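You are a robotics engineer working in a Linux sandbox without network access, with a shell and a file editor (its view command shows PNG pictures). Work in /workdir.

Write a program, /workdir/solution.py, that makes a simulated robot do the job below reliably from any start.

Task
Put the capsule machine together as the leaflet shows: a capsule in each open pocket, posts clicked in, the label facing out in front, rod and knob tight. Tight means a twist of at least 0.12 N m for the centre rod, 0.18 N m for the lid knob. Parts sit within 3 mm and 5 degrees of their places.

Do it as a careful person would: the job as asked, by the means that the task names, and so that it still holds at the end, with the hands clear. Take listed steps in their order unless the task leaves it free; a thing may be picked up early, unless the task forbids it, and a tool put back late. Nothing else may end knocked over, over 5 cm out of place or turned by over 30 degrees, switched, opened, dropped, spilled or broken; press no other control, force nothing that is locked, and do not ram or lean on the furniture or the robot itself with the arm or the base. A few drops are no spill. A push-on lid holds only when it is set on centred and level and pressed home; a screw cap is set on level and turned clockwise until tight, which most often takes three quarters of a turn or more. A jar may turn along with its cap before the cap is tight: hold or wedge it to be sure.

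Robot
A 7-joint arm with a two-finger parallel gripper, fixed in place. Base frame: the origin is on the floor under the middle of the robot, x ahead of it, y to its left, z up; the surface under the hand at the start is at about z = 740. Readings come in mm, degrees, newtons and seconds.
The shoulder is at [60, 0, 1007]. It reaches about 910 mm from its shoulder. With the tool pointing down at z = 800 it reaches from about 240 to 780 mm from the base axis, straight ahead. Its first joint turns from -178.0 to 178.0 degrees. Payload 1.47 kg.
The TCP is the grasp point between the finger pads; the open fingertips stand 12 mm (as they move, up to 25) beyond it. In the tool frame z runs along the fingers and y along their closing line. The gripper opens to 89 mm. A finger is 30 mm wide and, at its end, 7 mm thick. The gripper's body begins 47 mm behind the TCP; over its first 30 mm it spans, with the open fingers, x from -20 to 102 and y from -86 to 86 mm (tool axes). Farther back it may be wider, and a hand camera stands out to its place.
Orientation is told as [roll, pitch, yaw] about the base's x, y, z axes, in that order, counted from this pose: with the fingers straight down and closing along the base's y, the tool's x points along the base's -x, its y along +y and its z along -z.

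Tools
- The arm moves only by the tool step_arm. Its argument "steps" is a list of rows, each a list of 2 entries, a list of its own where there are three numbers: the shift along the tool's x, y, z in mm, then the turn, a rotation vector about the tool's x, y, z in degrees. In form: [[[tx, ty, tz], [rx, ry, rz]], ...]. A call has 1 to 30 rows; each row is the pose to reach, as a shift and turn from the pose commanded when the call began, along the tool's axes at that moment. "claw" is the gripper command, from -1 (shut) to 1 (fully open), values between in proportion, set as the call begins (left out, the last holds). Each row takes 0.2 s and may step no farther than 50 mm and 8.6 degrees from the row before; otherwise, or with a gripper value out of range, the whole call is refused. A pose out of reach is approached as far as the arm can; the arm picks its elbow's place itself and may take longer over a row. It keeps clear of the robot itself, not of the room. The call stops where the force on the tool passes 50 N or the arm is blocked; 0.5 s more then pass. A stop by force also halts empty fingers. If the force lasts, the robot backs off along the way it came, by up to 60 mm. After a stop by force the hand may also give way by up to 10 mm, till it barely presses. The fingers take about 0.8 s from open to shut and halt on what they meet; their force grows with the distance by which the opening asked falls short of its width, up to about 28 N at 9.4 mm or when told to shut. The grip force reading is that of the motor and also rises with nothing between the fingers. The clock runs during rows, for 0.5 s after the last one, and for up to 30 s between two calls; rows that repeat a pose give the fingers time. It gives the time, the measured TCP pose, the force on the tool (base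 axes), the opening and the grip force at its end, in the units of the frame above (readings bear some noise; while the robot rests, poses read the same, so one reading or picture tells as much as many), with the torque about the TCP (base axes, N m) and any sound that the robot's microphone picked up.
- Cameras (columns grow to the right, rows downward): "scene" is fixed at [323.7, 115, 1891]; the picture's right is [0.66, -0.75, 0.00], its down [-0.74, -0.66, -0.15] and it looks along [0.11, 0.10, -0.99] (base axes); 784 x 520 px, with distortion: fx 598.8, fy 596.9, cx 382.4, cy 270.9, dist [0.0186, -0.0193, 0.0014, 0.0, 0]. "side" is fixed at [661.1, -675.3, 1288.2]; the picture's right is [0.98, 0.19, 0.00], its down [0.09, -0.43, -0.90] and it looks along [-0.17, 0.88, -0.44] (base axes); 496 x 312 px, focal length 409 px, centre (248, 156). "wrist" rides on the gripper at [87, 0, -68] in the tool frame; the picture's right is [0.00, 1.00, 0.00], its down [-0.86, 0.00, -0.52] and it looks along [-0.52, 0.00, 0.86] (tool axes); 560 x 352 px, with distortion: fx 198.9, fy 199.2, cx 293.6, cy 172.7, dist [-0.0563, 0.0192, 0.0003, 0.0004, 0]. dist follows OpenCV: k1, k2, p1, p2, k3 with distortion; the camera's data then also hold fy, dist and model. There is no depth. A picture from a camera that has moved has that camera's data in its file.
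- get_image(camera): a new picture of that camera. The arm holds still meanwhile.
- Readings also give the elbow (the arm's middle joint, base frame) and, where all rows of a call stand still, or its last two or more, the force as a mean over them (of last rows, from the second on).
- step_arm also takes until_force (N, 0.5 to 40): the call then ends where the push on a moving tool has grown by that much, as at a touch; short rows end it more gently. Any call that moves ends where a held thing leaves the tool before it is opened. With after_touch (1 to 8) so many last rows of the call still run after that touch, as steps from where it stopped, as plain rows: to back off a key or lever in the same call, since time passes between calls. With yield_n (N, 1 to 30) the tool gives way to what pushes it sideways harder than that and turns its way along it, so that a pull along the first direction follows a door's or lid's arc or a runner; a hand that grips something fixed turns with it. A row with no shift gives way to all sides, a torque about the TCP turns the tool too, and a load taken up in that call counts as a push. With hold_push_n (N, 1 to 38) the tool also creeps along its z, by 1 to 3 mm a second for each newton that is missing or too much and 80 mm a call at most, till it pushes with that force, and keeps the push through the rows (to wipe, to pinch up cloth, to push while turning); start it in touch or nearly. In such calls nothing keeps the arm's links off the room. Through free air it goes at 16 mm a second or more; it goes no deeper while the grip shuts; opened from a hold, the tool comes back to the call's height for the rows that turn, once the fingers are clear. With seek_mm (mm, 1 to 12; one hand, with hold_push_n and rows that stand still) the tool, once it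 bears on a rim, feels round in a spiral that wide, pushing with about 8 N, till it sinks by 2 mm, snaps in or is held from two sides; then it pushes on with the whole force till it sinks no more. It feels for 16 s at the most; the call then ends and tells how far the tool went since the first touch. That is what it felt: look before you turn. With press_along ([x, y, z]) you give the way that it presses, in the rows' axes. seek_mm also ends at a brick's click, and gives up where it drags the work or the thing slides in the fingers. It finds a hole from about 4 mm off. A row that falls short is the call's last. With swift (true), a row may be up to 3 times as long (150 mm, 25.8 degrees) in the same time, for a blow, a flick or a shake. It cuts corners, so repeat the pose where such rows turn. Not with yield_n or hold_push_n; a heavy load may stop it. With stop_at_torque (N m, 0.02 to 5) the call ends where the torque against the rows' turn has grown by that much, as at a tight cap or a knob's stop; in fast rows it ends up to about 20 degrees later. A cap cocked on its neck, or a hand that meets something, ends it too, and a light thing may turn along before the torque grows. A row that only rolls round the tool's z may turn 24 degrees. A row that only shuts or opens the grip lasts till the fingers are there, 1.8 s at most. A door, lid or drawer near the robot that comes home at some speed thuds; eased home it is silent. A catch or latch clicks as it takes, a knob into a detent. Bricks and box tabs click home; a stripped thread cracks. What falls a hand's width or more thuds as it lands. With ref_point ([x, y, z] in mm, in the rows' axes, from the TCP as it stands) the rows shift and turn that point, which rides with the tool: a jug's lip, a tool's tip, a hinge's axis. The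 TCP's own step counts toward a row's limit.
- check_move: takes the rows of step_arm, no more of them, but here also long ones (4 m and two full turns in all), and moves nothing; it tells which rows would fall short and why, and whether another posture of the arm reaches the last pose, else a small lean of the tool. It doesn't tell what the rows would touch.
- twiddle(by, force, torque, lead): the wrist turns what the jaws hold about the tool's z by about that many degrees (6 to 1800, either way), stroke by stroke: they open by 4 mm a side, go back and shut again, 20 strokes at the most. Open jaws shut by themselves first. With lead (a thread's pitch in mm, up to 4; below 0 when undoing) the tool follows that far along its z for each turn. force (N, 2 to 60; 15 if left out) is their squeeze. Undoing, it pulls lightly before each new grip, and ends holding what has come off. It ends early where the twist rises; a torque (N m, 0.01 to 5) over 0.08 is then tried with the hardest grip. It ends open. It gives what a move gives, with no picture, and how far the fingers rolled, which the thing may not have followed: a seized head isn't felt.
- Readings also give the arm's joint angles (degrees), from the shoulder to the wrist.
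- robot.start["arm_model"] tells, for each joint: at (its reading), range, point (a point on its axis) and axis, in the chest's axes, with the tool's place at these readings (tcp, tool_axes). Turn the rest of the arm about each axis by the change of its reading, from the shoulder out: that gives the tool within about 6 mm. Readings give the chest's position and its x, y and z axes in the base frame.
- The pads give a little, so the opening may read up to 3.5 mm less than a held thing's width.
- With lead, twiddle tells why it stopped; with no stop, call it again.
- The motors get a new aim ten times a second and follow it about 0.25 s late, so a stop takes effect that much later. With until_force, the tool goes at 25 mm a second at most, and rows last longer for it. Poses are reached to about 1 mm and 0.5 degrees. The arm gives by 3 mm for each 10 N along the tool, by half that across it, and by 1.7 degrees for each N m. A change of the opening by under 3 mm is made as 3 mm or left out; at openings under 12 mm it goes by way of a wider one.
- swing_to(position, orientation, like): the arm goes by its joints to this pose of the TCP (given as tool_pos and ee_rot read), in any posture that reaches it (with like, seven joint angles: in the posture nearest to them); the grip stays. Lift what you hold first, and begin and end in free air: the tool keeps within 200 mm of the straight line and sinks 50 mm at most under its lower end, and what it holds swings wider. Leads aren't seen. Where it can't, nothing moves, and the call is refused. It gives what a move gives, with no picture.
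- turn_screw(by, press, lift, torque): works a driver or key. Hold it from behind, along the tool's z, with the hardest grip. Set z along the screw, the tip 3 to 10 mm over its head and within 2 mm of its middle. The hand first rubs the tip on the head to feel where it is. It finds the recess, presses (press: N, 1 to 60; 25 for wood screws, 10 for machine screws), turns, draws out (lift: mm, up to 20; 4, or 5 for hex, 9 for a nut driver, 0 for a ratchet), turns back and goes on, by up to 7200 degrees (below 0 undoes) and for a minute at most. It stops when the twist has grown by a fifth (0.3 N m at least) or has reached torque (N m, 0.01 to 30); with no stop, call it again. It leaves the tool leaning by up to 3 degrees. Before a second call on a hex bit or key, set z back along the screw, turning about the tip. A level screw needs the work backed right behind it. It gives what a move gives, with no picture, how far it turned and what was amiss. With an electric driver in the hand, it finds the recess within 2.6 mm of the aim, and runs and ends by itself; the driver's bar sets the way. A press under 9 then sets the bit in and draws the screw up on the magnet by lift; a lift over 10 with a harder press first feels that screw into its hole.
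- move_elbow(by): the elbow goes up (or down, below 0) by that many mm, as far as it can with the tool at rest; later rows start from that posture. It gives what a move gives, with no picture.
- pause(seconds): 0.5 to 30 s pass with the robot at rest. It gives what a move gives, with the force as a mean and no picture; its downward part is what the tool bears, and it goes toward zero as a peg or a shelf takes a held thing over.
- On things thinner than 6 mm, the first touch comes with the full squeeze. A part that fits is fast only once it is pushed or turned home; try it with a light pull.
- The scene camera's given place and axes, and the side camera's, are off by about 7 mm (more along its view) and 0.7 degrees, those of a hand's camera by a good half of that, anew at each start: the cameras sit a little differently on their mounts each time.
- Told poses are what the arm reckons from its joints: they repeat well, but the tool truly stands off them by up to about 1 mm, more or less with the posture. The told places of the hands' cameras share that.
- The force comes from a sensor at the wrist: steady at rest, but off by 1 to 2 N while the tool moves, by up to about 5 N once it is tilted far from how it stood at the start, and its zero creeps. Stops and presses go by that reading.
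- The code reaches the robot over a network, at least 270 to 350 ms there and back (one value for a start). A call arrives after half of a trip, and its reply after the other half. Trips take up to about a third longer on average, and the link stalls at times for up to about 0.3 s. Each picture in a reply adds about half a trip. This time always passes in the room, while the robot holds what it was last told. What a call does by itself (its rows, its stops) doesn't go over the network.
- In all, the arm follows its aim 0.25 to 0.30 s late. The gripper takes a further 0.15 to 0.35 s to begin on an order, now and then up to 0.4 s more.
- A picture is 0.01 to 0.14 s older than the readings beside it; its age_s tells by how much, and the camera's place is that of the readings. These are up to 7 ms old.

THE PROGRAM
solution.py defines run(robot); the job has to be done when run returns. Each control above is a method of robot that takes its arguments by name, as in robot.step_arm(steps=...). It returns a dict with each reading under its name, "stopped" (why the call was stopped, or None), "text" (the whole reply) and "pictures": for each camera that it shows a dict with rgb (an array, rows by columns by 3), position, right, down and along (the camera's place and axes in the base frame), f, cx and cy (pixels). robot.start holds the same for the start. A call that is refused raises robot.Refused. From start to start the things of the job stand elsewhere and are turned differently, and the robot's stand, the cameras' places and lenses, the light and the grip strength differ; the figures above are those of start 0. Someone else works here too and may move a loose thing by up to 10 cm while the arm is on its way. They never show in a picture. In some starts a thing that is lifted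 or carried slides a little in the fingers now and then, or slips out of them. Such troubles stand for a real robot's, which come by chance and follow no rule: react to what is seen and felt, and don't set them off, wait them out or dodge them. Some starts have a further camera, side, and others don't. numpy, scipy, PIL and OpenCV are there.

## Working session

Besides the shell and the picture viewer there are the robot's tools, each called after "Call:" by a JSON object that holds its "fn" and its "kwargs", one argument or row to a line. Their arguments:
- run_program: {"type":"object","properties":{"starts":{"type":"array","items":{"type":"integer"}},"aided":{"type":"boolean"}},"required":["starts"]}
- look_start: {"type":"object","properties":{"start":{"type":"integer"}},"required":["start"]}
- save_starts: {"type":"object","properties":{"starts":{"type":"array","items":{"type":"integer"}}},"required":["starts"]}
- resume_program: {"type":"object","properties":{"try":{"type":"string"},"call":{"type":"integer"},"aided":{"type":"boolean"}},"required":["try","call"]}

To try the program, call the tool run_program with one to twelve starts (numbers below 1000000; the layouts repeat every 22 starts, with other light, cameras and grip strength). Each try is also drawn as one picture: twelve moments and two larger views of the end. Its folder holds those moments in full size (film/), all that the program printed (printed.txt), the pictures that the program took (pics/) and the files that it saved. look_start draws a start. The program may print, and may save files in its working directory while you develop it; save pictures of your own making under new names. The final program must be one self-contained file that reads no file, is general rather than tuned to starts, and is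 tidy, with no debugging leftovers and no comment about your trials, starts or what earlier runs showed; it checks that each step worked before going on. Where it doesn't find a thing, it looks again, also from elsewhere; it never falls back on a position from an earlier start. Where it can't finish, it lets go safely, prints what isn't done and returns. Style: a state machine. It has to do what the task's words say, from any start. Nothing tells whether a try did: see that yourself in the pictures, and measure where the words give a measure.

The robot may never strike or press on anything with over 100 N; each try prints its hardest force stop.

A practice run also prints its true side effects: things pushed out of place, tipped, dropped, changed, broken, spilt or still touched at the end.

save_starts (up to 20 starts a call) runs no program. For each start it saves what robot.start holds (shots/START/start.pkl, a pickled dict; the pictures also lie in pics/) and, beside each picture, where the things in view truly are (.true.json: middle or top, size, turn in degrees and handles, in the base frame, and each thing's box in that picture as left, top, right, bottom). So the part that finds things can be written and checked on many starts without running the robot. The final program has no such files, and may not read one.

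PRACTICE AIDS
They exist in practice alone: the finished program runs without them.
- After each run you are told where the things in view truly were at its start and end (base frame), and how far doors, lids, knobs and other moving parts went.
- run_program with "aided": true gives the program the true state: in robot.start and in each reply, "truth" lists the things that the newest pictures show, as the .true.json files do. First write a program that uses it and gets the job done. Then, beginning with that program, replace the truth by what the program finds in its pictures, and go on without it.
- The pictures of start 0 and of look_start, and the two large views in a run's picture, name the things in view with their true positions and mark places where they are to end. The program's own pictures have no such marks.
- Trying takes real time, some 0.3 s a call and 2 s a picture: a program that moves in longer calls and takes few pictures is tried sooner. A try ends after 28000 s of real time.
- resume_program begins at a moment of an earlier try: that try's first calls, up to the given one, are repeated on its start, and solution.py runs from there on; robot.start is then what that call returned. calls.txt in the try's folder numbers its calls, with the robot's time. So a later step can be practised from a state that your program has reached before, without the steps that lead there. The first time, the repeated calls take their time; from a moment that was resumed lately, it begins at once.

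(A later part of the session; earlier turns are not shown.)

```bash
cd /workdir; ls dev dev/src; wc -l dev/src/*; cat dev/src/7_job.py
```

```text
dev:
a.py
b0.py
build.py
cal0.npy
cam.py
crop.py
debug.py
ed.py
ev.py
kin.py
leaflet.png
lg.sh
lg2.sh
lib0.py
m1.py
m2.py
m3.py
m4.py
m5.py
m6.py
m7.py
m8.py
meas.py
mk.sh
mont.py
names.py
ov.py
p0.pkl
sec.sh
slips.py
sr.py
src
src_v1
src_v2
src_v3
src_v4
t1.py
t10.py
t11.py
t12.py
t2.py
t3.py
t4.py
t5.py
t6.py
t7.py
t8.py
t9.py
truth.py
x1.py
x2.py
x3.py

dev/src:
1_geom.py
2_models.py
3_vision.py
4_find.py
5_arm.py
6_plan.py
7_job.py
    99 dev/src/1_geom.py
   227 dev/src/2_models.py
   346 dev/src/3_vision.py
   230 dev/src/4_find.py
   251 dev/src/5_arm.py
   221 dev/src/6_plan.py
   875 dev/src/7_job.py
  2249 total
# ---------------------------------------------------------------- the parts and where they are

DECK_TOP = 99.0
THREAD_PITCH = 1.0
SEEN = 0.45    # the least quality of a fit that counts where a thing is expected
SURE = 0.6     # and where it is not


class Part:
    def __init__(self, name, shape, place=None, slot=None, base=None, symmetry=None):
        self.name, self.shape = name, shape
        self.place = place    # where it belongs, in the body's frame
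        self.seat = place     # where it was seen to sit, in the body's frame
        self.slot = slot      # where it waits, in the rack's frame
        self.base = base      # the part with some play that it goes onto
        self.symmetry = shape.symmetry if symmetry is None else symmetry
        self.pose = None      # in the base frame, while it is not in the machine
        self.seated = False
        self.done = False


def leaflet_order():
    deck = Part("deck plate", DECK, frame(z=DECK_TOP - 5))
    wheel = Part("capsule wheel", WHEEL, frame(z=DECK_TOP), base=deck)
    rod = Part("centre rod", ROD, frame(z=71), ROD_SLOT, base=deck)
    return [
        Part("coin drawer", DRAWER, frame(-32, -12, 10)),
        Part("coin mechanism", MECHANISM, frame(-30, -72.6, 42)),
        deck,
        wheel,
        Part("brush plate", BRUSH, frame(38, 0, DECK_TOP), base=deck),
        *[Part(f"capsule {i}", CAPSULE, frame(*POCKETS[i], DECK_TOP), base=wheel) for i in (1, 2, 3)],
        rod,
        *[Part(f"post {i + 1}", POST, frame(*SOCKETS[i], 88), POST_SLOTS[i]) for i in range(4)],
        Part("front pane", PANE, frame(0, -71, 100), PANE_SLOTS[0], symmetry=1),
        *[Part(f"plain pane {i}", PANE, frame(yaw=90 * i) @ frame(0, -71, 100), PANE_SLOTS[i])
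          for i in (1, 2, 3)],
        Part("lid", LID, frame(z=193), symmetry=2),
        Part("lid knob", KNOB, frame(z=218.6), base=rod),
    ]


def stands_on_table(pose):
    return tilt_of(pose) < 4 and abs(pose[2, 3] - TABLE) < 2.5


class Scene:
    """What is known about the things on the table."""

    def __init__(self):
        self.table = None
        self.body, self.leaflet = Part("machine body", BODY), Part("leaflet", LEAFLET)
        self.rack = Part("rack", RACK)
        self.parts = leaflet_order()
        self.everything = [self.body, self.leaflet, self.rack, Part("brush stand", STAND), *self.parts]

    def things(self, *left_out):
        return [(p.shape, self.body.pose @ p.seat if p.seated else p.pose)
                for p in self.everything if p.pose is not None and p not in left_out]

    def place_of(self, part):
        play = part.base.seat @ inverse(part.base.place) if part.base else np.eye(4)
        return self.body.pose @ play @ part.place

    def slots_for(self, part):
        return [self.rack.pose @ p.slot for p in self.parts if p.shape is part.shape and p.slot is not None]

    def in_rack(self, part, pose):
        return tilt_of(pose) < 10 and any(gap(pose, slot)[0] < 6 for slot in self.slots_for(part))

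    def free_slots(self, part):
        taken = [rider.pose for rider in self.riders(self.rack) if rider is not part]
        return [slot for slot in self.slots_for(part) if all(gap(slot, pose)[0] > 6 for pose in taken)]

    def riders(self, thing):
        if thing is self.rack:
            return [p for p in self.parts if not p.seated and p.pose is not None and self.in_rack(p, p.pose)]
        return [p for p in self.parts if p.seated and thing is self.body]

    def put(self, thing, pose):
        """Notes a thing's new pose; what stands in the rack goes along with it."""
        if thing is self.rack and thing.pose is not None:
            pose = min(look_alikes(pose, 2), key=lambda alike: gap(alike, thing.pose)[1])
            for rider in self.riders(thing):
                rider.pose = pose @ inverse(thing.pose) @ rider.pose
        thing.pose = pose

    def take_stock(self, pictures, shapes=tuple(PATCHES), left_out=None):
        """Finds whatever stands on the table and does not show clearly where it is believed to be."""
        for shape, thing in itertools.product(shapes, self.everything):
            if thing.shape is not shape or thing.seated or thing is left_out or (shape is BODY and self.is_covered()):
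                continue
            others, quality = self.things(thing, left_out, *self.riders(thing)), 0.0
            if thing.pose is not None:
                views = by_view(pictures, thing.pose[:3, 3])
                pose, quality = locate(views, shape, [thing.pose], 6, others=others) if views else (thing.pose, 1.0)
                if quality > SEEN and (thing is not self.body or gap(pose, thing.pose)[0] > 2):
                    self.put(thing, pose)
            found = sightings(pictures, shape, self.table, others) if quality < 0.8 else []
            if found and found[0][1] > quality + 0.15: log(f"stock {thing.name} {quality:.2f} {show(found[0][0])} q {[round(q, 2) for _, q in found[:3]]}")  #D
            if found and found[0][1] > max(SEEN, quality + 0.15):
                self.put(thing, facing_front(pictures, found[0][0]) if thing is self.body else found[0][0])

    def is_covered(self):
        return any(part.seated for part in self.parts if part.shape is LID)

    def fill_rack(self, pictures):
        """Tells from the label, if that shows, which way the rack stands and where its contents are."""
        options = list(itertools.product(look_alikes(self.rack.pose, 2), PANE_SLOTS, look_alikes(np.eye(4), 2)))
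        shares = [label_share(pictures, rack @ slot @ turn) for rack, slot, turn in options]
        log(f"label {np.argmax(shares)} {np.sort(np.round(shares, 2))[-2:]}")  #D
        if max(shares) < 0.15:
            return False
        self.rack.pose, slot, turn = options[np.argmax(shares)]
        slots = [slot @ turn, *(other for other in PANE_SLOTS if other is not slot)]
        for pane, slot in zip((p for p in self.parts if p.shape is PANE), slots):
            pane.slot = slot
        for part in self.parts:
            if part.slot is not None:
                part.pose = self.rack.pose @ part.slot
        return True

    def track(self, thing, pictures, part):
        """Follows small shifts of the body or the rack; tells whether it is still there, as far as that shows."""
        if self.is_covered() or (part.shape is LID and len(pictures) == 1):
            return True
        pose, quality = refine(pictures, BODY if thing is self.body else SLOTTED_RACK, thing.pose,
                               (2, 2, 0, 0, 0, 1), self.things(thing), reaches=(5, 3, 2, 1.5, 1.2))
        log(f"body q {quality:.2f} {thing.name} {show(inverse(thing.pose) @ pose)}")  #D
        is_there = quality > (SEEN if thing is self.body else SURE)
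        if is_there:
            self.put(thing, pose)
        return is_there or len(by_view(pictures, thing.pose[:3, 3] + thing.shape.height * UP)) == 0

    def measure(self, pictures, part, guess):
        """Fits a loose part near a pose, with as much freedom as its way of resting leaves it."""
        shape, others = part.shape, self.things(part)
        if part.slot is not None and tilt_of(guess) < 9:
            level = TABLE + part.slot[2, 3] if self.in_rack(part, guess) else guess[2, 3]
            foot = frame(*carry(guess, [0, 0, 7])[:2], level + 7, yaw_of(guess))
            if shape is PANE:
                leaning = [foot @ frame(roll=lean) @ frame(z=-7) for lean in np.arange(-8, 8.1, 0.5)]
                starts, spread = search(pictures[0], shape, leaning, 1, 8), (2, 0.7, 0, 1, 0, 1)
            else:
                starts, spread = [foot @ frame(z=-7)], (3, 3, 0, 1, 1, 2)
                starts += [start for picture in pictures for start in search(picture, shape, starts, 9)]
            pose, quality = max((refine(pictures, shape, start, spread, others, foot, (2, 1.5, 1.2, 1.2))
                                 for start in starts), key=lambda fit: fit[1], default=(guess, 0.0))
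            if shape is not PANE:
                pose = frame(*carry(pose, [0, 0, shape.height - 13])[:2], level, yaw_of(pose))
        else:
            level = stands_on_table(guess) and shape is not BRUSH
            start = frame(*guess[:2, 3], TABLE, yaw_of(guess)) if level else guess
            middle = frame(*carry(start, shape.middle))
            starts = [middle @ frame(yaw=turn) @ inverse(middle) @ start for turn in (0, -5, 5, -10, 10)]
            pose, quality = locate(pictures, shape, starts, 8, ON_TABLE if level else ANY_WAY, others)
        if len(pictures) > 1:
            free, support = refine(pictures, shape, pose, (4, 4, 4, 3, 3, 3), others, reaches=(5, 4, 3, 2, 1.5, 1.2))
            support *= colour_worth(pictures, shape, free, others)
            pose, quality = (free, support) if support > max(quality + 0.15, SURE) else (pose, quality)
        if not part.symmetry:
            pose = pose @ frame(yaw=yaw_of(inverse(pose) @ guess))
        return pose, quality

    def sits_in_place(self, pictures, part):
        """Whether the pictures show a part at its place; if so, notes just how it sits."""
        place, proud = self.place_of(part), HANDLING[part.shape].proud
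        spread, others = (2, 2, 0, 0, 0, 3 * bool(part.symmetry)), self.things(part)
        starts = [shifted(place, rise * UP) for rise in np.linspace(proud, 0, int(proud / 2) + 1)]
        starts += search(pictures[0], part.shape, starts, 3)
        pose, quality = max((refine(pictures, part.shape, start, spread, others) for start in starts),
                            key=lambda fit: fit[1] - 0.03 * np.linalg.norm((fit[0] - place)[:2, 3]))
        log(f"placed q {quality:.2f} {show(inverse(place) @ pose)}", pictures, [(part.shape, pose)])  #D
        pose[2, 3] = place[2, 3]
        distance, angle = gap(pose, place)
        quality *= colour_worth(pictures, part.shape, pose, others) > 0.5
        part.seated = quality > (SURE if part.shape in (PANE, ROD) else SEEN) and distance < 3 + bool(proud) and angle < 6
        if part.seated:
            part.seat, part.pose = inverse(self.body.pose) @ pose, pose
        return part.seated

    def likeliest(self, pictures, part, guesses, decoys):
        """The best fit near any of guesses. Edges of other things don't count, nor do poses within them."""
        shape, others = part.shape, self.things(part)
        rests = {picture: unexplained(picture, others, self.table) for picture in pictures}
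        best = None, 0.0
        for guess in guesses:
            views = by_view(pictures, carry(guess, shape.middle))[:3]
            if not views:
                continue
            pose, quality = self.measure(views, part, guess)
            views = [rests[view] for view in views]
            quality = min(quality, 0.05 + refine(views, shape, pose, (0.1, 0.1, 0, 0, 0, 0), others, reaches=(1.2,))[1])
            points = [carry(pose, visible_edges(p, shape, pose, others)[0]) for p in views]
            own = np.concatenate([p.lookup(p.clear, p.project(shown)) for p, shown in zip(views, points)])
            quality *= min(1.0, own.sum() / (0.3 * len(own) + 10))
            if not self.in_rack(part, pose) and gap(pose, self.place_of(part))[0] > 10:
                skin = carry(pose, shape.skin)
                support = min(distance_to(skin, others, 30).min(), skin[:, 2].min() - TABLE)
                quality *= np.interp(support, [-6, -2, 8, 20], [0.3, 1, 1, 0.3])
            quality *= 0.7 ** sum(np.linalg.norm(carry(pose, shape.middle) - decoy) < 10 for decoy in decoys)
            best = max(best, (pose, quality), key=lambda fit: fit[1])
        return best

    def seek(self, close, wide, part, near, decoys, random):
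        """The likeliest pose of a part that may be anywhere, but most likely near a point, and its quality."""
        pictures = close + wide
        for rider in self.riders(self.rack):
            views = by_view(pictures, carry(rider.pose, rider.shape.middle))[:3]
            pose, quality = self.measure(views, rider, rider.pose) if views and rider is not part else (None, 0.0)
            if quality > SEEN and self.in_rack(rider, pose):
                rider.pose = pose
        shape, others = part.shape, self.things(part)
        guesses = [shifted(self.place_of(part), HANDLING[shape].proud * UP), *self.free_slots(part)]
        if part.pose is not None:
            guesses.append(part.pose)
        if part.slot is None:
            guesses += [pose for pose, _ in sightings(pictures, shape, self.table, others)[:3]]
        pose, quality = self.likeliest(pictures, part, guesses, decoys)
        trail = f"{quality:.2f}"  #D
        grid = table_grid(self.table, 10, 15)
        nearby = [(close, grid[np.linalg.norm((grid - near)[:, :2], axis=1) < 150])] if close else []
        for views, seeds in (*nearby, (wide, grid)):
            if quality < 0.75 and len(seeds):
                hunted = self.likeliest(pictures, part, hunt(views, shape, seeds, self.table, others, random), decoys)
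                trail += f" {hunted[1]:.2f}"  #D
                pose, quality = hunted if hunted[1] > quality + 0.05 else (pose, quality)
        log(f"search {trail} {pose is not None and show(pose)}", pictures, [(shape, pose)] * (pose is not None))  #D
        return pose, quality

    def way_round(self, pictures, part):
        """Which way round a found part lies, and the quality of the fit."""
        guesses = flips(part.shape, part.pose)
        if part.shape in (KNOB, CAPSULE):    # they look much the same from all sides
            ground = grounded([carry(part.pose, part.shape.middle)], self.things(part))[0]
            attitudes = [frame(), frame(pitch=180), *(frame(yaw=yaw, pitch=90) for yaw in range(0, 360, 30))]
            guesses += [laid_on(part.shape, ground, attitude) for attitude in attitudes]
        pose, quality = self.likeliest(pictures, part, guesses, [])
        if part.shape is PANE and pose is not None:
            worth = (lambda flip: label_match(pictures, flip)) if part.symmetry == 1 else (lambda flip: flip[2, 2])
            pose = max(flips(PANE, pose), key=worth)
        log(f"confirm {quality:.2f} {pose is not None and show(pose)}", pictures, [(part.shape, pose)] * (pose is not None))  #D
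        return pose, quality

# ---------------------------------------------------------------- the state machine
< truncated lines 318-670 >
...elf.misfit = after > 4 or self.setbacks % 2 == 1
            raise Setback("it does not click in")
        return self.next_part

    def screw(self):
        """Turns the rod or the knob by its top, stroke by stroke, till it is hard to turn."""
        part, arm, handling = self.part, self.arm, HANDLING[self.part.shape]
        if arm.gripped:
            self.let_go()
            part.seated = True
        else:
            rise = self.feel_top()
            self.withdraw(20)
            self.take_in_place(grips(part.shape)[:1], rise)
        for _ in range(int(handling.proud / THREAD_PITCH / 2.5) + 3):
            arm.call("twiddle", by=900, lead=THREAD_PITCH, torque=handling.torque)
            log(f"twiddle {arm.pose[2, 3]:.1f} {extra(arm.reply)}")  #D
            if arm.stopped:
                break
        verdict = arm.stopped
        arm.set_jaws(self.grip.loose)
        self.withdraw(self.grip.depth + 20)
        self.scene.track(self.scene.body, [arm.picture()], part)
        rise = self.feel_top()
        self.withdraw(20)
        if rise > 2.2:
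            self.take_in_place(grips(part.shape)[:1], rise)
            self.misfit = bool(verdict) or rise > handling.proud - 1
            if verdict:
                arm.call("twiddle", by=-900, lead=-THREAD_PITCH)
            raise Setback("it does not screw down")
        return self.tighten

    def tighten(self):
        """Gives the last twist in small steps, and measures it at rest. The rod's thin shaft would
        slip in the fingers, so it is taken by its collar."""
        arm, shape = self.arm, self.part.shape
        asked = HANDLING[shape].torque
        collar = [Grip(ROD, frame(z=72, pitch=tilt), 22, -np.sign(tilt) * 9, 6) for tilt in (-40, -50, 55)]
        self.grip, pose = self.station(collar if shape is ROD else grips(shape)[:9], 0)
        self.reach_round(pose, self.grip)
        axis = frame(*carry(arm.pose, self.grip.pinch[:3, 3]))
        zero, torques = arm.torque_about(axis), [0.0]
        self.shut_on(self.grip)
        while len(torques) < 30 and min(torques[-2:]) < asked + 0.06 and torques[-1] < asked + 0.12:
            arm.follow([axis @ frame(yaw=-turn) @ inverse(axis) @ arm.aim for turn in (0.5, 1, 1)])
            torques.append(arm.torque_about(axis) - zero)
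        arm.set_jaws(self.grip.loose)
        torque = max(torques) - max(arm.torque_about(axis) - zero, 0)
        log(f"torques {np.round(torques, 2).tolist()} zero {zero:.2f} {arm.torque_about(axis):.2f} -> {torque:.2f}")  #D
        self.withdraw(self.grip.depth + 20)
        if torque < asked + 0.03:
            raise Setback("it is not tight yet")
        print(f"{self.part.name}: tight at {torque:.2f} N m")
        return self.next_part

    def recover(self):
        """With the part in hand, tries once more and then puts it back; else draws back and looks anew."""
        arm = self.arm
        if arm.gripped:
            self.mishaps += 1
            if self.mishaps > 1 or self.setbacks > PATIENCE:
                self.aside = self.resting_place()
            if self.mishaps < 5 and self.setbacks < PATIENCE + 3:
                return self.settle if self.part.slot is not None and self.mishaps % 2 else self.bring
            arm.move(shifted(arm.aim, (TABLE - arm.aim[2, 3]) * UP), 4, until_force=4)
        if self.held is not None:
            self.let_go()
        if arm.opening < WIDE_OPEN - 5:
            arm.set_jaws(max(arm.opening + 7, 14))
            self.withdraw(45)
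        if self.setbacks > PATIENCE:
            return self.finish
        return self.survey if self.part is None else self.find

    def finish(self):
        self.arm.rise_to(TABLE + 380)

    # ---- what the states share

    def sweep(self):
        """Pictures of the whole table from high up, from a little elsewhere after each setback."""
        arm = self.arm
        overview = Picture(self.robot.start["pictures"]["scene"], Camera())
        green = overview.on_level(np.argwhere(overview.colours["green"])[::20, ::-1], TABLE)
        ahead = np.percentile(arm.kinematics.azimuth(green), [3, 97]).mean() + (0, 8, -8)[self.setbacks % 3]
        side = np.copysign(36, arm.kinematics.azimuth(arm.pose[:3, 3]) - ahead)
        pictures = []
        for azimuth in (ahead + side, ahead, ahead - side):
            eye = arm.kinematics.shoulder + 475 * heading(azimuth)
            pose = frame(*eye[:2], TABLE + 440, azimuth + 180, 33) @ POINT_DOWN @ frame(*-arm.camera.mount[:3, 3])
            room = room_for(hand(WIDE_OPEN).skin, [pose], self.scene.things())[0]
            arm.travel(shifted(pose, max(TRAVEL_ROOM + 5 - room, 0) * UP), self.scene.things())
            pictures.append(arm.picture())
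        return pictures

    def look_around(self, point, distance, turns):
        facing, pictures = self.arm.kinematics.azimuth(point) + 180, []
        for turn in turns:
            pictures.append(self.arm.look_at(point, distance, facing + turn, self.scene.things(),
                                             pitches=(15, 0, 30, 50, 70), unlike=pictures))
        return pictures

    def look_closely(self):
        spot = grounded([self.last_seen], self.scene.things(self.part))[0] + 20 * UP
        return self.look_around(spot, 250, 25 * (self.setbacks % 3 - 1) + np.array([100, 0, -100]))

    def sits_right(self, pictures):
        """Whether close pictures show the part in its place after all."""
        part, scene = self.part, self.scene
        part.seated = False
        top = carry(scene.place_of(part), part.shape.height * UP)
        views = [p for p in by_view(pictures, top) if np.linalg.norm((p.pose[:3, 3] - top)[:2]) < 170]
        return (len(views) > 1 and scene.track(scene.body, views, part)
                and not self.misfit and scene.sits_in_place(views, part))

    def stopovers(self, is_held=False):
        """Poses at which the part may be put down: in the rack, standing and lying."""
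        part, scene, kinematics = self.part, self.scene, self.arm.kinematics
        slots = [pose for slot in scene.free_slots(part) for pose in look_alikes(slot, part.shape.symmetry)]
        points = free_spots(scene.table, kinematics.shoulder, scene.things(part), part.pose[:3, 3])
        standing = [laid_on(part.shape, point, frame(yaw=yaw)) for point in points for yaw in range(0, 360, 45)]
        lying = [laid_on(part.shape, point, frame(yaw=kinematics.azimuth(point) + yaw, pitch=90) @ frame(yaw=side))
                 for yaw, point, side in itertools.product((45, -45, 0, 90, -90), points, range(0, 360, 90))
                 if side * (part.shape.symmetry or 4) < 360]
        return slots, standing * (is_held or part.slot is None), lying * (part.shape is not PANE)

    def plan(self, options):
        """Chooses a grip that leads to the part's place or, failing that, to a spot for a better grip."""
        part, kinematics, handling = self.part, self.arm.kinematics, HANDLING[self.part.shape]
        place, others = self.scene.place_of(part), self.scene.things(part)
        slots, standing, lying = self.stopovers()

        def choice(some, source, targets, rise=handling.draw + 5):
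            return targets and choose_grip(kinematics, part.shape, some, look_alikes(source, part.symmetry),
                                           targets, rise, others)

        def upright_choice(some, source):
            return (choice(some, source, look_alikes(place, part.symmetry), handling.catches[0] + HOVER)
                    or choice(some, source, slots) or choice(some, source, standing))

        chosen = upright_choice(options, part.pose)
        if not chosen:
            options = [grip for grip in options if choice([grip], part.pose, look_alikes(part.pose, part.symmetry))]
            legs = (choice(options, part.pose, [pose]) for pose in lying
                    if gap(pose, part.pose)[0] > 40 or pose[:3, 2] @ part.pose[:3, 2] < 0.9)
            chosen = next((leg for leg in legs if leg and upright_choice(grips(part.shape), leg[2])), None)
        if chosen:
            self.grip, part.pose, target = chosen
            self.turn, self.aside = inverse(place) @ target, target if gap(place, target)[0] > 1 else None
            log(f"plan grip {show(self.grip.tool @ POINT_DOWN)} pinch {self.grip.pinch[[0, 2], 3].round()} {'' if self.aside is None else show(target)}")  #D
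        return bool(chosen)

    def resting_place(self):
        """Where to put down a part that does not go in; after a failure there, anywhere in the open."""
        part, scene, kinematics = self.part, self.scene, self.arm.kinematics
        others, rise = scene.things(part), HANDLING[part.shape].draw + 5
        for poses in itertools.islice(filter(None, self.stopovers()), self.mishaps // 4, None):
            pose = best_station(kinematics, poses, self.grip, self.grip.loose, rise, others)[1]
            if pose is not None:
                return pose
        return laid_on(part.shape, free_spots(scene.table, kinematics.shoulder, others, part.pose[:3, 3])[0], self.source)

    def can_raise_at(self, pivot):
        grip, kinematics, others = grips(PANE)[0], self.arm.kinematics, self.scene.things(self.part)
        flat, raised = (tipped(pivot, self.part.pose, lean) for lean in (90, RAISING_LEAN))
        pose = best_station(kinematics, look_alikes(raised, 2), grip, RAISING_OPENING, 25, others)[1]
        return (pose is not None and distance_to(carry(flat, PANE.skin), others).min() > 10
                and kinematics.solve(raising_way(pivot, pose @ grip.tool))[1].min() > 8 + 3 * self.mishaps)

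    def drag(self, options, top, opening, push):
        """Bears on a point of the part and takes it through the first of some runs of moves that is in reach."""
        part, arm, scene = self.part, self.arm, self.scene
        ways = (pressing_way(arm.kinematics, moves, top, opening, scene.things(part)) for moves in options)
        tools = next(filter(len, ways), None)
        if tools is None:
            return False
        log(f"slide {len(tools)} of {len(options[0])} opening {opening} to {show(tools[-1] @ inverse(tools[0]) @ part.pose)}")  #D
        arm.set_jaws(opening)
        arm.travel(shifted(tools[0], 30 * UP), scene.things())
        arm.move(shifted(tools[0], -8 * UP), 2, until_force=3)
        tools = [*[tools[0]] * 5, *tools]
        for first in range(0, len(tools), 15):
            rows = [shifted(tool, (arm.aim - tool)[2, 3] * UP) for tool in tools[first:first + 15]]
            arm.follow(rows, hold_push_n=push, press_along=(-arm.aim[2, :3]).tolist())
            log(f"slid {np.round(gap(arm.pose, rows[-1]), 1)} F {arm.reply['ft_force']} M {arm.reply['moment']}")  #D
            if arm.stopped or np.linalg.norm(arm.reply["ft_force"][:2]) > 2 * push + 3:
                break
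        part.pose = shifted(arm.pose, (tools[0] - arm.pose)[2, 3] * UP) @ inverse(tools[0]) @ part.pose
        self.last_seen = carry(part.pose, part.shape.middle)
        self.withdraw(30)
        return True

    def goal(self):
        return self.scene.place_of(self.part) @ self.turn if self.aside is None else self.aside

    def catches(self):
        handling = HANDLING[self.part.shape]
        return handling.catches if self.aside is None else (handling.draw - 12,)

    def reach_round(self, pose, grip):
        """Slides the open fingers onto a part at a pose."""
        arm, tool = self.arm, pose @ grip.tool
        arm.set_jaws(grip.wide)
        arm.travel(tool @ frame(z=-grip.depth - 12), self.scene.things())
        if not arm.move(tool, 4, until_force=6) and gap(arm.pose, tool)[0] > 3:
            raise Setback("the fingers ran into something")

    def shut_on(self, grip):
        self.arm.set_jaws(0)
        if abs(self.arm.opening - grip.width) > 1.5 + 0.05 * grip.width:
            raise Setback(f"the fingers shut to {self.arm.opening} mm instead of {grip.width} mm")

    def close_on(self, pose, grip):
        self.reach_round(pose, grip)
        self.shut_on(grip)

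    def station(self, options, rise):
        """The first of some grips that reaches the part in its place, and the part's pose for it."""
        poses = look_alikes(shifted(self.scene.body.pose @ self.part.seat, rise * UP), self.part.symmetry)
        for grip in options:
            pose = best_station(self.arm.kinematics, poses, grip, grip.wide, 15, self.scene.things(self.part))[1]
            if pose is not None:
                return grip, pose
        raise Setback("it cannot be reached in its place")

    def take_in_place(self, options, rise):
        self.grip, pose = self.station(options, rise)
        self.close_on(pose, self.grip)

    def feel_top(self, again=False):
        """Sets the shut fingertips on the part and tells how far it stands over its place."""
        arm, shape = self.arm, self.part.shape
        if again:
            arm.move(shifted(arm.pose, 4 * UP))
        else:
            self.grip, pose = self.station(fingertips_on(shape), 0)
            arm.set_jaws(0)
            arm.travel(shifted(pose @ self.grip.tool, (HANDLING[shape].proud + 8) * UP), self.scene.things())
        arm.move(shifted(arm.aim, -24 * UP), 1.2, until_force=3.5)
        rise = (arm.pose @ self.grip.pinch - self.scene.place_of(self.part))[2, 3] - shape.height
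        log(f"top {rise:.1f} F {arm.reply['ft_force']} lean {tilt_of(arm.pose @ POINT_DOWN):.0f}")  #D
        if rise < -4:
            self.misfit = True
            raise Setback("it is not in its place")
        return rise

    def sink(self, target, catches, force):
        """Goes down till the push has grown by force, slowly near each rim; tells the height over target."""
        heights = [self.arm.aim[2, 3] - target[2, 3]]
        while heights[-1] > -8:
            near_rim = abs(np.r_[catches, HANDLING[self.part.shape].proud] - heights[-1] + 3).min() < 6
            heights.append(heights[-1] - (1.5 if near_rim else 4))
        if len(heights) > 1:
            self.arm.follow([shifted(target, height * UP) for height in heights[1:]], until_force=force)
        return self.arm.pose[2, 3] - target[2, 3]

    def let_go(self):
        """Notes that the part no longer rides with the hand."""
        self.part.pose = self.arm.pose @ self.held
        self.last_seen = carry(self.part.pose, self.part.shape.middle)
        if not self.arm.gripped:
            self.part.pose = None
        self.arm.gripped, self.held = 0.0, None

    def withdraw(self, distance):
        """Draws the fingers back and opens them wide as soon as there is room."""
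        arm = self.arm
        back = arm.aim @ frame(z=-distance)
        higher = [shifted(back, rise * UP) for rise in range(20, 160, 20)]
        room = room_for(hand(WIDE_OPEN).skin, higher, self.scene.things())
        arm.follow([*between(arm.aim, back, 15, 5), *between(back, higher[np.argmax(room > 5)], 20, 5)])
        arm.set_jaws(WIDE_OPEN)


def run(robot):
    return debug_run(robot)  #D
    Job(robot).run()
```

```bash
cd /workdir; sed -n 218,600p dev/src/7_job.py
```

```text
            guesses += [pose for pose, _ in sightings(pictures, shape, self.table, others)[:3]]
        pose, quality = self.likeliest(pictures, part, guesses, decoys)
        trail = f"{quality:.2f}"  #D
        grid = table_grid(self.table, 10, 15)
        nearby = [(close, grid[np.linalg.norm((grid - near)[:, :2], axis=1) < 150])] if close else []
        for views, seeds in (*nearby, (wide, grid)):
            if quality < 0.75 and len(seeds):
                hunted = self.likeliest(pictures, part, hunt(views, shape, seeds, self.table, others, random), decoys)
                trail += f" {hunted[1]:.2f}"  #D
                pose, quality = hunted if hunted[1] > quality + 0.05 else (pose, quality)
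        log(f"search {trail} {pose is not None and show(pose)}", pictures, [(shape, pose)] * (pose is not None))  #D
        return pose, quality

    def way_round(self, pictures, part):
        """Which way round a found part lies, and the quality of the fit."""
        guesses = flips(part.shape, part.pose)
        if part.shape in (KNOB, CAPSULE):    # they look much the same from all sides
            ground = grounded([carry(part.pose, part.shape.middle)], self.things(part))[0]
            attitudes = [frame(), frame(pitch=180), *(frame(yaw=yaw, pitch=90) for yaw in range(0, 360, 30))]
            guesses += [laid_on(part.shape, ground, attitude) for attitude in attitudes]
        pose, quality = self.likeliest(pictures, part, guesses, [])
        if part.shape is PANE and pose is not None:
            worth = (lambda flip: label_match(pictures, flip)) if part.symmetry == 1 else (lambda flip: flip[2, 2])
            pose = max(flips(PANE, pose), key=worth)
        log(f"confirm {quality:.2f} {pose is not None and show(pose)}", pictures, [(part.shape, pose)] * (pose is not None))  #D
        return pose, quality

# ---------------------------------------------------------------- the state machine

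PATIENCE = 10    # setbacks with one part before the job is given up
HOVER = 16.0    # height over the first rim at which a carried part is measured
PECKS = [np.zeros(3), *(radius * heading(360 * k / count + 180 * (k % 2))
                        for radius, count in ((0.9, 4), (1.5, 8), (2.4, 12)) for k in range(count))]


class Job:
    """Each state is a method that returns the next state; a Setback leads to the state recover."""

    def __init__(self, robot):
        self.robot, self.arm, self.scene = robot, Arm(robot), Scene()
        self.random = np.random.default_rng(0)
        self.part = None         # the part that is being fitted
        self.setbacks = 0        # with this part
        self.mishaps = 0         # setbacks since it was last picked up
        self.last_seen = None    # a point near which it should be
        self.decoys = []         # points at which something else looked like it
        self.grip = None
        self.held = None         # its pose in the tool's frame
        self.first_held = None   # the same as the fingers shut
        self.is_felt = False     # its height in the fingers has been felt since
        self.source = None       # the pose from which it was taken
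        self.turn = None         # which of its place's look-alike turns it goes to
        self.aside = None        # the pose at which it is put down instead, for a new grip
        self.misfit = False      # it has to come out of its place again

    def run(self):
        state = self.survey
        while state is not None:
            self.arm.is_wary = self.setbacks > 0
            try:
                state = state()
            except (Setback, self.robot.Refused) as trouble:
                log("SETBACK")  #D
                print(f"{self.part.name if self.part else 'survey'}: {trouble}")
                self.setbacks += 1
                state = self.recover if self.setbacks <= PATIENCE + 4 else None
        left = [part.name for part in self.scene.parts if not part.done]
        print("Not done: " + ", ".join(left) if left else "The capsule machine is assembled.")

    # ---- states

    def survey(self):
        """Looks over the table, calibrates the hand camera on the machine body and finds the parts."""
        arm, scene = self.arm, self.scene
        arm.camera.correction = np.eye(4)
        pictures = self.sweep()
        scene.table = table_outline(pictures)
        if scene.table is None:
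            raise Setback("the table does not show")
        found = [fit for picture in pictures for fit in sightings([picture], BODY, scene.table, [])]
        body, support = calibrate(pictures, max(found, key=lambda fit: fit[1])[0]) if found else (None, 0.0)
        if support < SEEN:
            raise Setback("the machine body does not show")
        scene.body.pose = body
        scene.leaflet.pose = find_leaflet(pictures, scene.table, arm.kinematics.shoulder)
        scene.take_stock(pictures, [RACK])
        if scene.rack.pose is None:
            raise Setback("the rack does not show")
        if not scene.fill_rack(pictures):
            loaded = [*scene.things(), (Shape([box(143, 80, 0, 170)]), scene.rack.pose)]
            pictures += [arm.look_at(carry(side, [0, 0, 80]), 300, yaw_of(side) + 90, loaded, pitches=(-20, -10, -30))
                         for side in look_alikes(scene.rack.pose, 2)]
            if not scene.fill_rack(pictures):
                raise Setback("the label does not show")
        pictures += self.look_around(carry(body, [0, 0, 100]), 200, (135, 45, -45, -135))
        body, support = calibrate(pictures, body)
        if support < 0.6:
            raise Setback("the machine body does not show clearly")
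        scene.body.pose, scene.table = facing_front(pictures, body), table_outline(pictures[:3])
        log(f"calibrated {support:.2f} {show(arm.camera.correction)} body {show(scene.body.pose)} leaflet {scene.leaflet.pose is not None}")  #D
        scene.take_stock(pictures)
        return self.next_part

    def next_part(self):
        if self.part is not None:
            self.part.done = True
        checkpoint(self)  #D
        self.part = next((part for part in self.scene.parts if not part.done), None)
        if self.part is None:
            return self.finish
        log(f"=== {self.part.name}")  #D
        self.setbacks, self.mishaps, self.decoys, self.misfit, self.arm.sounds = 0, 0, [], False, ""
        self.last_seen = None if self.part.pose is None else self.part.pose[:3, 3]
        return self.sight_rod if self.part.shape is KNOB else self.approach

    def sight_rod(self):
        """Measures where the tip of the rod is, since the rod may lean a little."""
        scene, rod = self.scene, self.part.base
        place = scene.body.pose @ rod.place
        pictures = self.look_around(carry(place, ROD.height * UP), 160, (110, 0, -110))
        fits = [refine(pictures, ROD_TIP, shifted(place, offset), (2, 2, 2, 0, 0, 0), scene.things(rod))
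                for offset in [(0, 0), *oblong(1.5, 1.5)]]
        pose, quality = max(fits, key=lambda fit: fit[1])
        log(f"tip q {quality:.2f} {show(inverse(place) @ pose)}", pictures, [(ROD_TIP, pose)])  #D
        if quality > SEEN:
            rod.seat = inverse(scene.body.pose) @ shifted(place, (pose - place)[:2, 3])
        return self.approach

    def find(self):
        """Looks for the part all over the table and where it was last seen, then closely at what is found."""
        part, scene = self.part, self.scene
        wide = self.sweep()
        scene.take_stock(wide, left_out=part)
        if self.last_seen is None and part.shape in PATCHES:
            glimpses = sightings(wide, part.shape, scene.table, scene.things(part))
            self.last_seen = glimpses[0][0][:3, 3] if glimpses else None
        close = [] if self.last_seen is None else self.look_closely()
        if self.sits_right(close):
            return self.secure
        part.pose, quality = scene.seek(close, wide, part, self.last_seen, self.decoys, self.random)
        if quality < SEEN - 0.1:
            part.pose = None
            raise Setback("it does not show anywhere")
        middle = carry(part.pose, part.shape.middle)
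        if not close or np.linalg.norm((middle - self.last_seen)[:2]) > 50:
            before, self.last_seen = self.last_seen, middle
            close = self.look_closely()
            self.last_seen = before
            if self.sits_right(close):
                return self.secure
        part.pose, quality = scene.way_round(close, part)
        if quality < SURE - 0.01 * self.setbacks:
            part.pose = None
            self.decoys.append(middle)
            raise Setback("what looked like it is something else")
        self.last_seen = middle
        return self.approach

    def approach(self):
        """Measures the part from close by, and plans how to take it."""
        part, arm, scene = self.part, self.arm, self.scene
        if part.pose is None:
            return self.find
        if not self.plan(grips(part.shape)):
            return self.make_room
        tool = part.pose @ self.grip.tool
        point, yaw = carry(tool, self.grip.pinch[:3, 3]), yaw_of(tool @ frame(yaw=90)) - 90
        yaws = [yaw]
        if part.shape is BRUSH or not stands_on_table(part.pose):
            yaws.insert(0, yaw + np.copysign(75, (arm.kinematics.azimuth(point) - yaw) % 360 - 180))
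        pictures = [arm.look_at(point, 170, each, scene.things()) for each in yaws][::-1]
        if scene.in_rack(part, part.pose) and not scene.track(scene.rack, pictures, part) and self.setbacks % 3 < 2:
            raise Setback("the rack is not where it was")
        pose, quality = scene.measure(pictures, part, part.pose)
        log(f"close q {quality:.2f} change {show(inverse(part.pose) @ pose)} at {show(pose)}", pictures, [(part.shape, pose)])  #D
        if quality < SEEN + 0.05 - 0.03 * self.setbacks:
            raise Setback("it is not where it was seen")
        distance, angle = gap(part.pose, pose)
        part.pose, self.last_seen = pose, carry(pose, part.shape.middle)
        if (distance > 3 or angle > 4 or tilt_of(pose) > TIPPED) and not self.plan(grips(part.shape)):
            return self.make_room
        return self.grasp

    def make_room(self):
        return self.slide_pane if self.part.shape is PANE and abs(self.part.pose[2, 1]) > 0.7 else self.slide

    def slide(self):
        """Draws a part that cannot be gripped into the open by its top."""
        part, scene = self.part, self.scene
        middle, skin = carry(part.pose, part.shape.middle), carry(part.pose, part.shape.skin)
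        others = scene.things(part)
        options = [sliding_moves([middle[:2], middle[:2] + 70 * unit((spot - middle)[:2])])
                   for spot in free_spots(scene.table, self.arm.kinematics.shoulder, others, middle, 8)]
        options.sort(key=lambda moves: hindrance(skin, moves, others))
        has_moved = self.drag(options, skin[skin[:, 2] > skin[:, 2].max() - 3].mean(0), 0, 4)
        raise Setback("it was slid into the open" if has_moved else "there is no way to grip it")

    def slide_pane(self):
        """Turns a flat pane in the open, then draws it along till its top edge overhangs the table."""
        part, scene, shoulder = self.part, self.scene, self.arm.kinematics.shoulder
        middle, others = carry(part.pose, PANE.middle), scene.things(part)
        alikes = [flip for flip in flips(PANE, part.pose) if flip[2, 1] * part.pose[2, 1] > 0][:part.symmetry]
        goals = [tipped(pivot, part.pose, 90) for pivot in pivots(scene.table, shoulder) if self.can_raise_at(pivot)]
        if not goals:
            raise Setback("there is no room at the table's edge")
        part.pose = min(alikes, key=lambda pose: gap(pose, goals[0])[1])
        turn = yaw_of(goals[0] @ inverse(part.pose))
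        if abs(turn) > 7:
            ends = free_spots(scene.table, shoulder, others, middle)
        elif any((abs(carry(inverse(goal), middle) - PANE.middle) < (30, 6, 7)).all() for goal in goals):
            return self.raise_pane
        else:
            ends, turn = [carry(goal, PANE.middle) for goal in goals], 0.0
        route = roomy_route(scene.table, shoulder, others, carry(part.pose, PANE.skin), middle, ends)
        if not self.drag([sliding_moves(route, turn)], middle + 2 * UP, WIDE_OPEN, 6):
            return self.slide
        raise Setback("it lies flat and was slid along")

    def raise_pane(self):
        """Tips up a pane that overhangs the table's edge, and shuts the fingers on it."""
        part, arm, things = self.part, self.arm, self.scene.things()
        pivot = frame(*part.pose[:2, 3], TABLE, bearing(part.pose[:3, 2]) + 90)
        part.pose = tipped(pivot, part.pose, RAISING_LEAN)
        self.mishaps += 1
        if not self.plan(grips(PANE)[:2]):
            raise Setback("there is no way to raise it")
        way = raising_way(pivot, part.pose @ self.grip.tool)
        arm.set_jaws(RAISING_OPENING)
        arm.travel(way[0], things)
        if not arm.follow([row for a, b in zip(way, way[1:]) for row in between(a, b, 4, 2)], until_force=6):
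            raise Setback("the fingers ran into something")
        log(f"raised F {arm.reply['ft_force']}", [arm.picture()], [(PANE, part.pose)])  #D
        self.shut_on(self.grip)
        return self.lift

    def grasp(self):
        """Shuts the fingers on the part. On corners of the lid's ten-sided boss, they go on to its flats."""
        part, arm = self.part, self.arm
        self.close_on(part.pose, self.grip)
        if part.shape is LID and arm.opening > self.grip.width + 1 and self.mishaps < 2:
            self.mishaps += 1
            arm.set_jaws(self.grip.loose)
            self.withdraw(self.grip.depth + 20)
            part.pose = part.pose @ frame(yaw=90)
            return self.approach
        return self.lift

    def lift(self):
        part, arm = self.part, self.arm
        self.source, self.mishaps, self.misfit, self.is_felt = part.pose, 0, False, False
        miss = carry(inverse(arm.pose), (part.pose @ self.grip.tool)[:3, 3])
        self.held = self.first_held = frame(miss[0], 0, miss[2]) @ inverse(self.grip.tool)
        arm.gripped = arm.opening
        log(f"grip w {arm.opening} F {arm.reply['ft_force']} miss {miss.round(1)}")  #D
        if not arm.move(shifted(arm.aim, HANDLING[part.shape].draw * UP), 10):
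            raise Setback("it does not come up")
        return self.settle if part.shape is PANE and not self.scene.in_rack(part, self.source) else self.bring

    def settle(self):
        """Sets the foot of a long part on the table, to feel how far it has slid in the fingers.
        A pane, which then stands square by itself, is gripped anew."""
        part, arm, others = self.part, self.arm, self.scene.things(self.part)
        pose = best_station(arm.kinematics, self.stopovers(True)[1], self.grip, self.grip.loose, 45, others)[1]
        self.is_felt = True
        if pose is None:
            return self.bring
        target = pose @ inverse(self.first_held)
        arm.travel(shifted(target, 45 * UP), others, carry(self.held, part.shape.skin))
        for _ in range(2):
            arm.move(shifted(target, -12 * UP), 2, until_force=3.5)
        log(f"settled {(arm.pose - target)[2, 3]:.1f} fit {show(inverse(self.first_held) @ self.held)}")  #D
        if part.shape is PANE:
            arm.gripped = 0.0
            arm.set_jaws(self.grip.loose)
            arm.move(target, 4, until_force=6)
            self.shut_on(self.grip)
            arm.gripped = arm.opening
        self.held = self.first_held = self.first_held @ frame(z=(target - arm.pose)[2, 3])
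        arm.move(shifted(arm.aim, 25 * UP), 10)
        return self.bring

    def bring(self):
        """Carries the part over its goal, and measures there how it sits in the hand."""
        part, arm, scene = self.part, self.arm, self.scene
        hover = shifted(self.goal() @ inverse(self.held), (self.catches()[0] + HOVER) * UP)
        arm.travel(hover, scene.things(part), carry(self.held, part.shape.skin))
        picture = arm.picture()
        doubt = 0.7 if self.mishaps or self.is_felt else 2
        self.held = fit_in_hand(picture, part.shape, self.first_held, self.grip.pinch, doubt, not self.is_felt)
        part.pose = picture.tool @ self.held
        if part.slot is not None and not self.is_felt and gap(self.held, self.first_held)[0] > 3:
            return self.settle
        if self.aside is None and not scene.track(scene.body, [picture], part):
            self.mishaps += 1
            raise Setback("the machine is not where it was")
        if self.aside is not None and scene.in_rack(part, self.aside):
            slot = inverse(scene.rack.pose) @ self.aside
            scene.track(scene.rack, [picture], part)
            self.aside = scene.rack.pose @ slot
        return self.insert

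    def insert(self):
        """Lowers the part by feel; where it catches on a rim, tries again a little to the side."""
        part, arm, handling = self.part, self.arm, HANDLING[self.part.shape]
        goal, catches = self.goal(), np.array(self.catches())
        slack = max(catches.min() - 15, handling.proud + 3.3 if self.aside is None else 6)
        stretch = (3, 0.7, 0) if part.shape is PANE else (1, 1, 0)
        height = catches[0] + HOVER - 3
        for peck in PECKS[:13 if self.setbacks == 0 else None]:
            target = shifted(goal @ inverse(self.held), carry(frame(yaw=yaw_of(goal)), peck * stretch))
            start = shifted(target, height * UP)
            lifted = shifted(arm.aim, max(start[2, 3] - arm.aim[2, 3], 0) * UP)
            arm.follow([*between(arm.aim, lifted, 10, 5), *between(lifted, start, 10, 3)])
            height = self.sink(target, catches, 4)
            if height > slack and abs(catches - height).min() > 4:
                height = self.sink(target, catches, 11)
            log(f"sunk {show(inverse(goal) @ arm.pose @ self.held)} F {arm.reply['ft_force']} M {arm.reply['moment']}")  #D
            if height < -5:
                raise Setback("it meets nothing where its seat should be")
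            if height < slack:
                break
            height += 3.5
        else:
            raise Setback("it does not go in")
        in_line = np.linalg.norm((arm.pose - goal)[:2, 3]) < 2 and tilt_of(arm.pose @ POINT_DOWN) < 2
        return self.screw if handling.torque and in_line and self.aside is None else self.release

    def release(self):
        self.let_go()
        self.arm.set_jaws(self.grip.loose)
        self.withdraw(self.grip.depth + 20)
        if self.aside is None:
            return self.check
        raise Setback("it was put down for a new grip")

    def check(self):
        """Looks whether the part sits in its place."""
        part, scene = self.part, self.scene
        stopped_short = (part.pose - scene.place_of(part))[2, 3] > 3.5 and not HANDLING[part.shape].proud
        picture = self.arm.picture()
        scene.track(scene.body, [picture], part)
        if not scene.sits_in_place([picture], part):
            raise Setback("it does not show in its place")
        return self.probe if stopped_short else self.secure

    def secure(self):
        last_steps = {ROD: self.screw, KNOB: self.screw, POST: self.click, PANE: self.probe}
        return last_steps.get(self.part.shape, self.next_part)

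    def probe(self):
        """Feels whether the part has gone all the way in."""
        self.misfit = self.feel_top() > 2.5
        self.withdraw(20)
        if self.misfit:
            raise Setback("it does not go all the way in")
        return self.read_label if self.part.shape is PANE and self.part.symmetry == 1 else self.next_part

    def read_label(self):
        pane, things = self.part.pose, self.scene.things()
        pictures = [self.arm.look_at(carry(pane, LABEL.mean(0)), 200, yaw_of(side) + 90, things)
                    for side in look_alikes(pane, 2)]
        outward, inward = (label_match(pictures, side) for side in look_alikes(pane, 2))
        log(f"reads {outward:.2f} {inward:.2f}", pictures, [(PANE, pane)])  #D
        self.misfit = inward > outward + 0.2
        if self.misfit:
            raise Setback("its label faces in")
        return self.next_part

    def click(self):
        """Presses on the post with the shut fingers, harder step by step, till it is heard to click."""
        arm = self.arm
        before = self.feel_top()
        for _ in range(12):
            if "snap" in arm.sounds or "click" in arm.sounds or arm.reply["ft_force"][2] > 40:
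                break
            arm.move(shifted(arm.aim, -3 * UP), 1.5)
        log(f"press F {arm.reply['ft_force']} {arm.pose[2, 3]:.1f} {arm.sounds}")  #D
        after = self.feel_top(again=True)
        self.withdraw(20)
        if after > 2.5 or not ("snap" in arm.sounds or "click" in arm.sounds or after < max(before - 1, 0.8)):
            self.misfit = after > 4 or self.setbacks % 2 == 1
            raise Setback("it does not click in")
        return self.next_part
```

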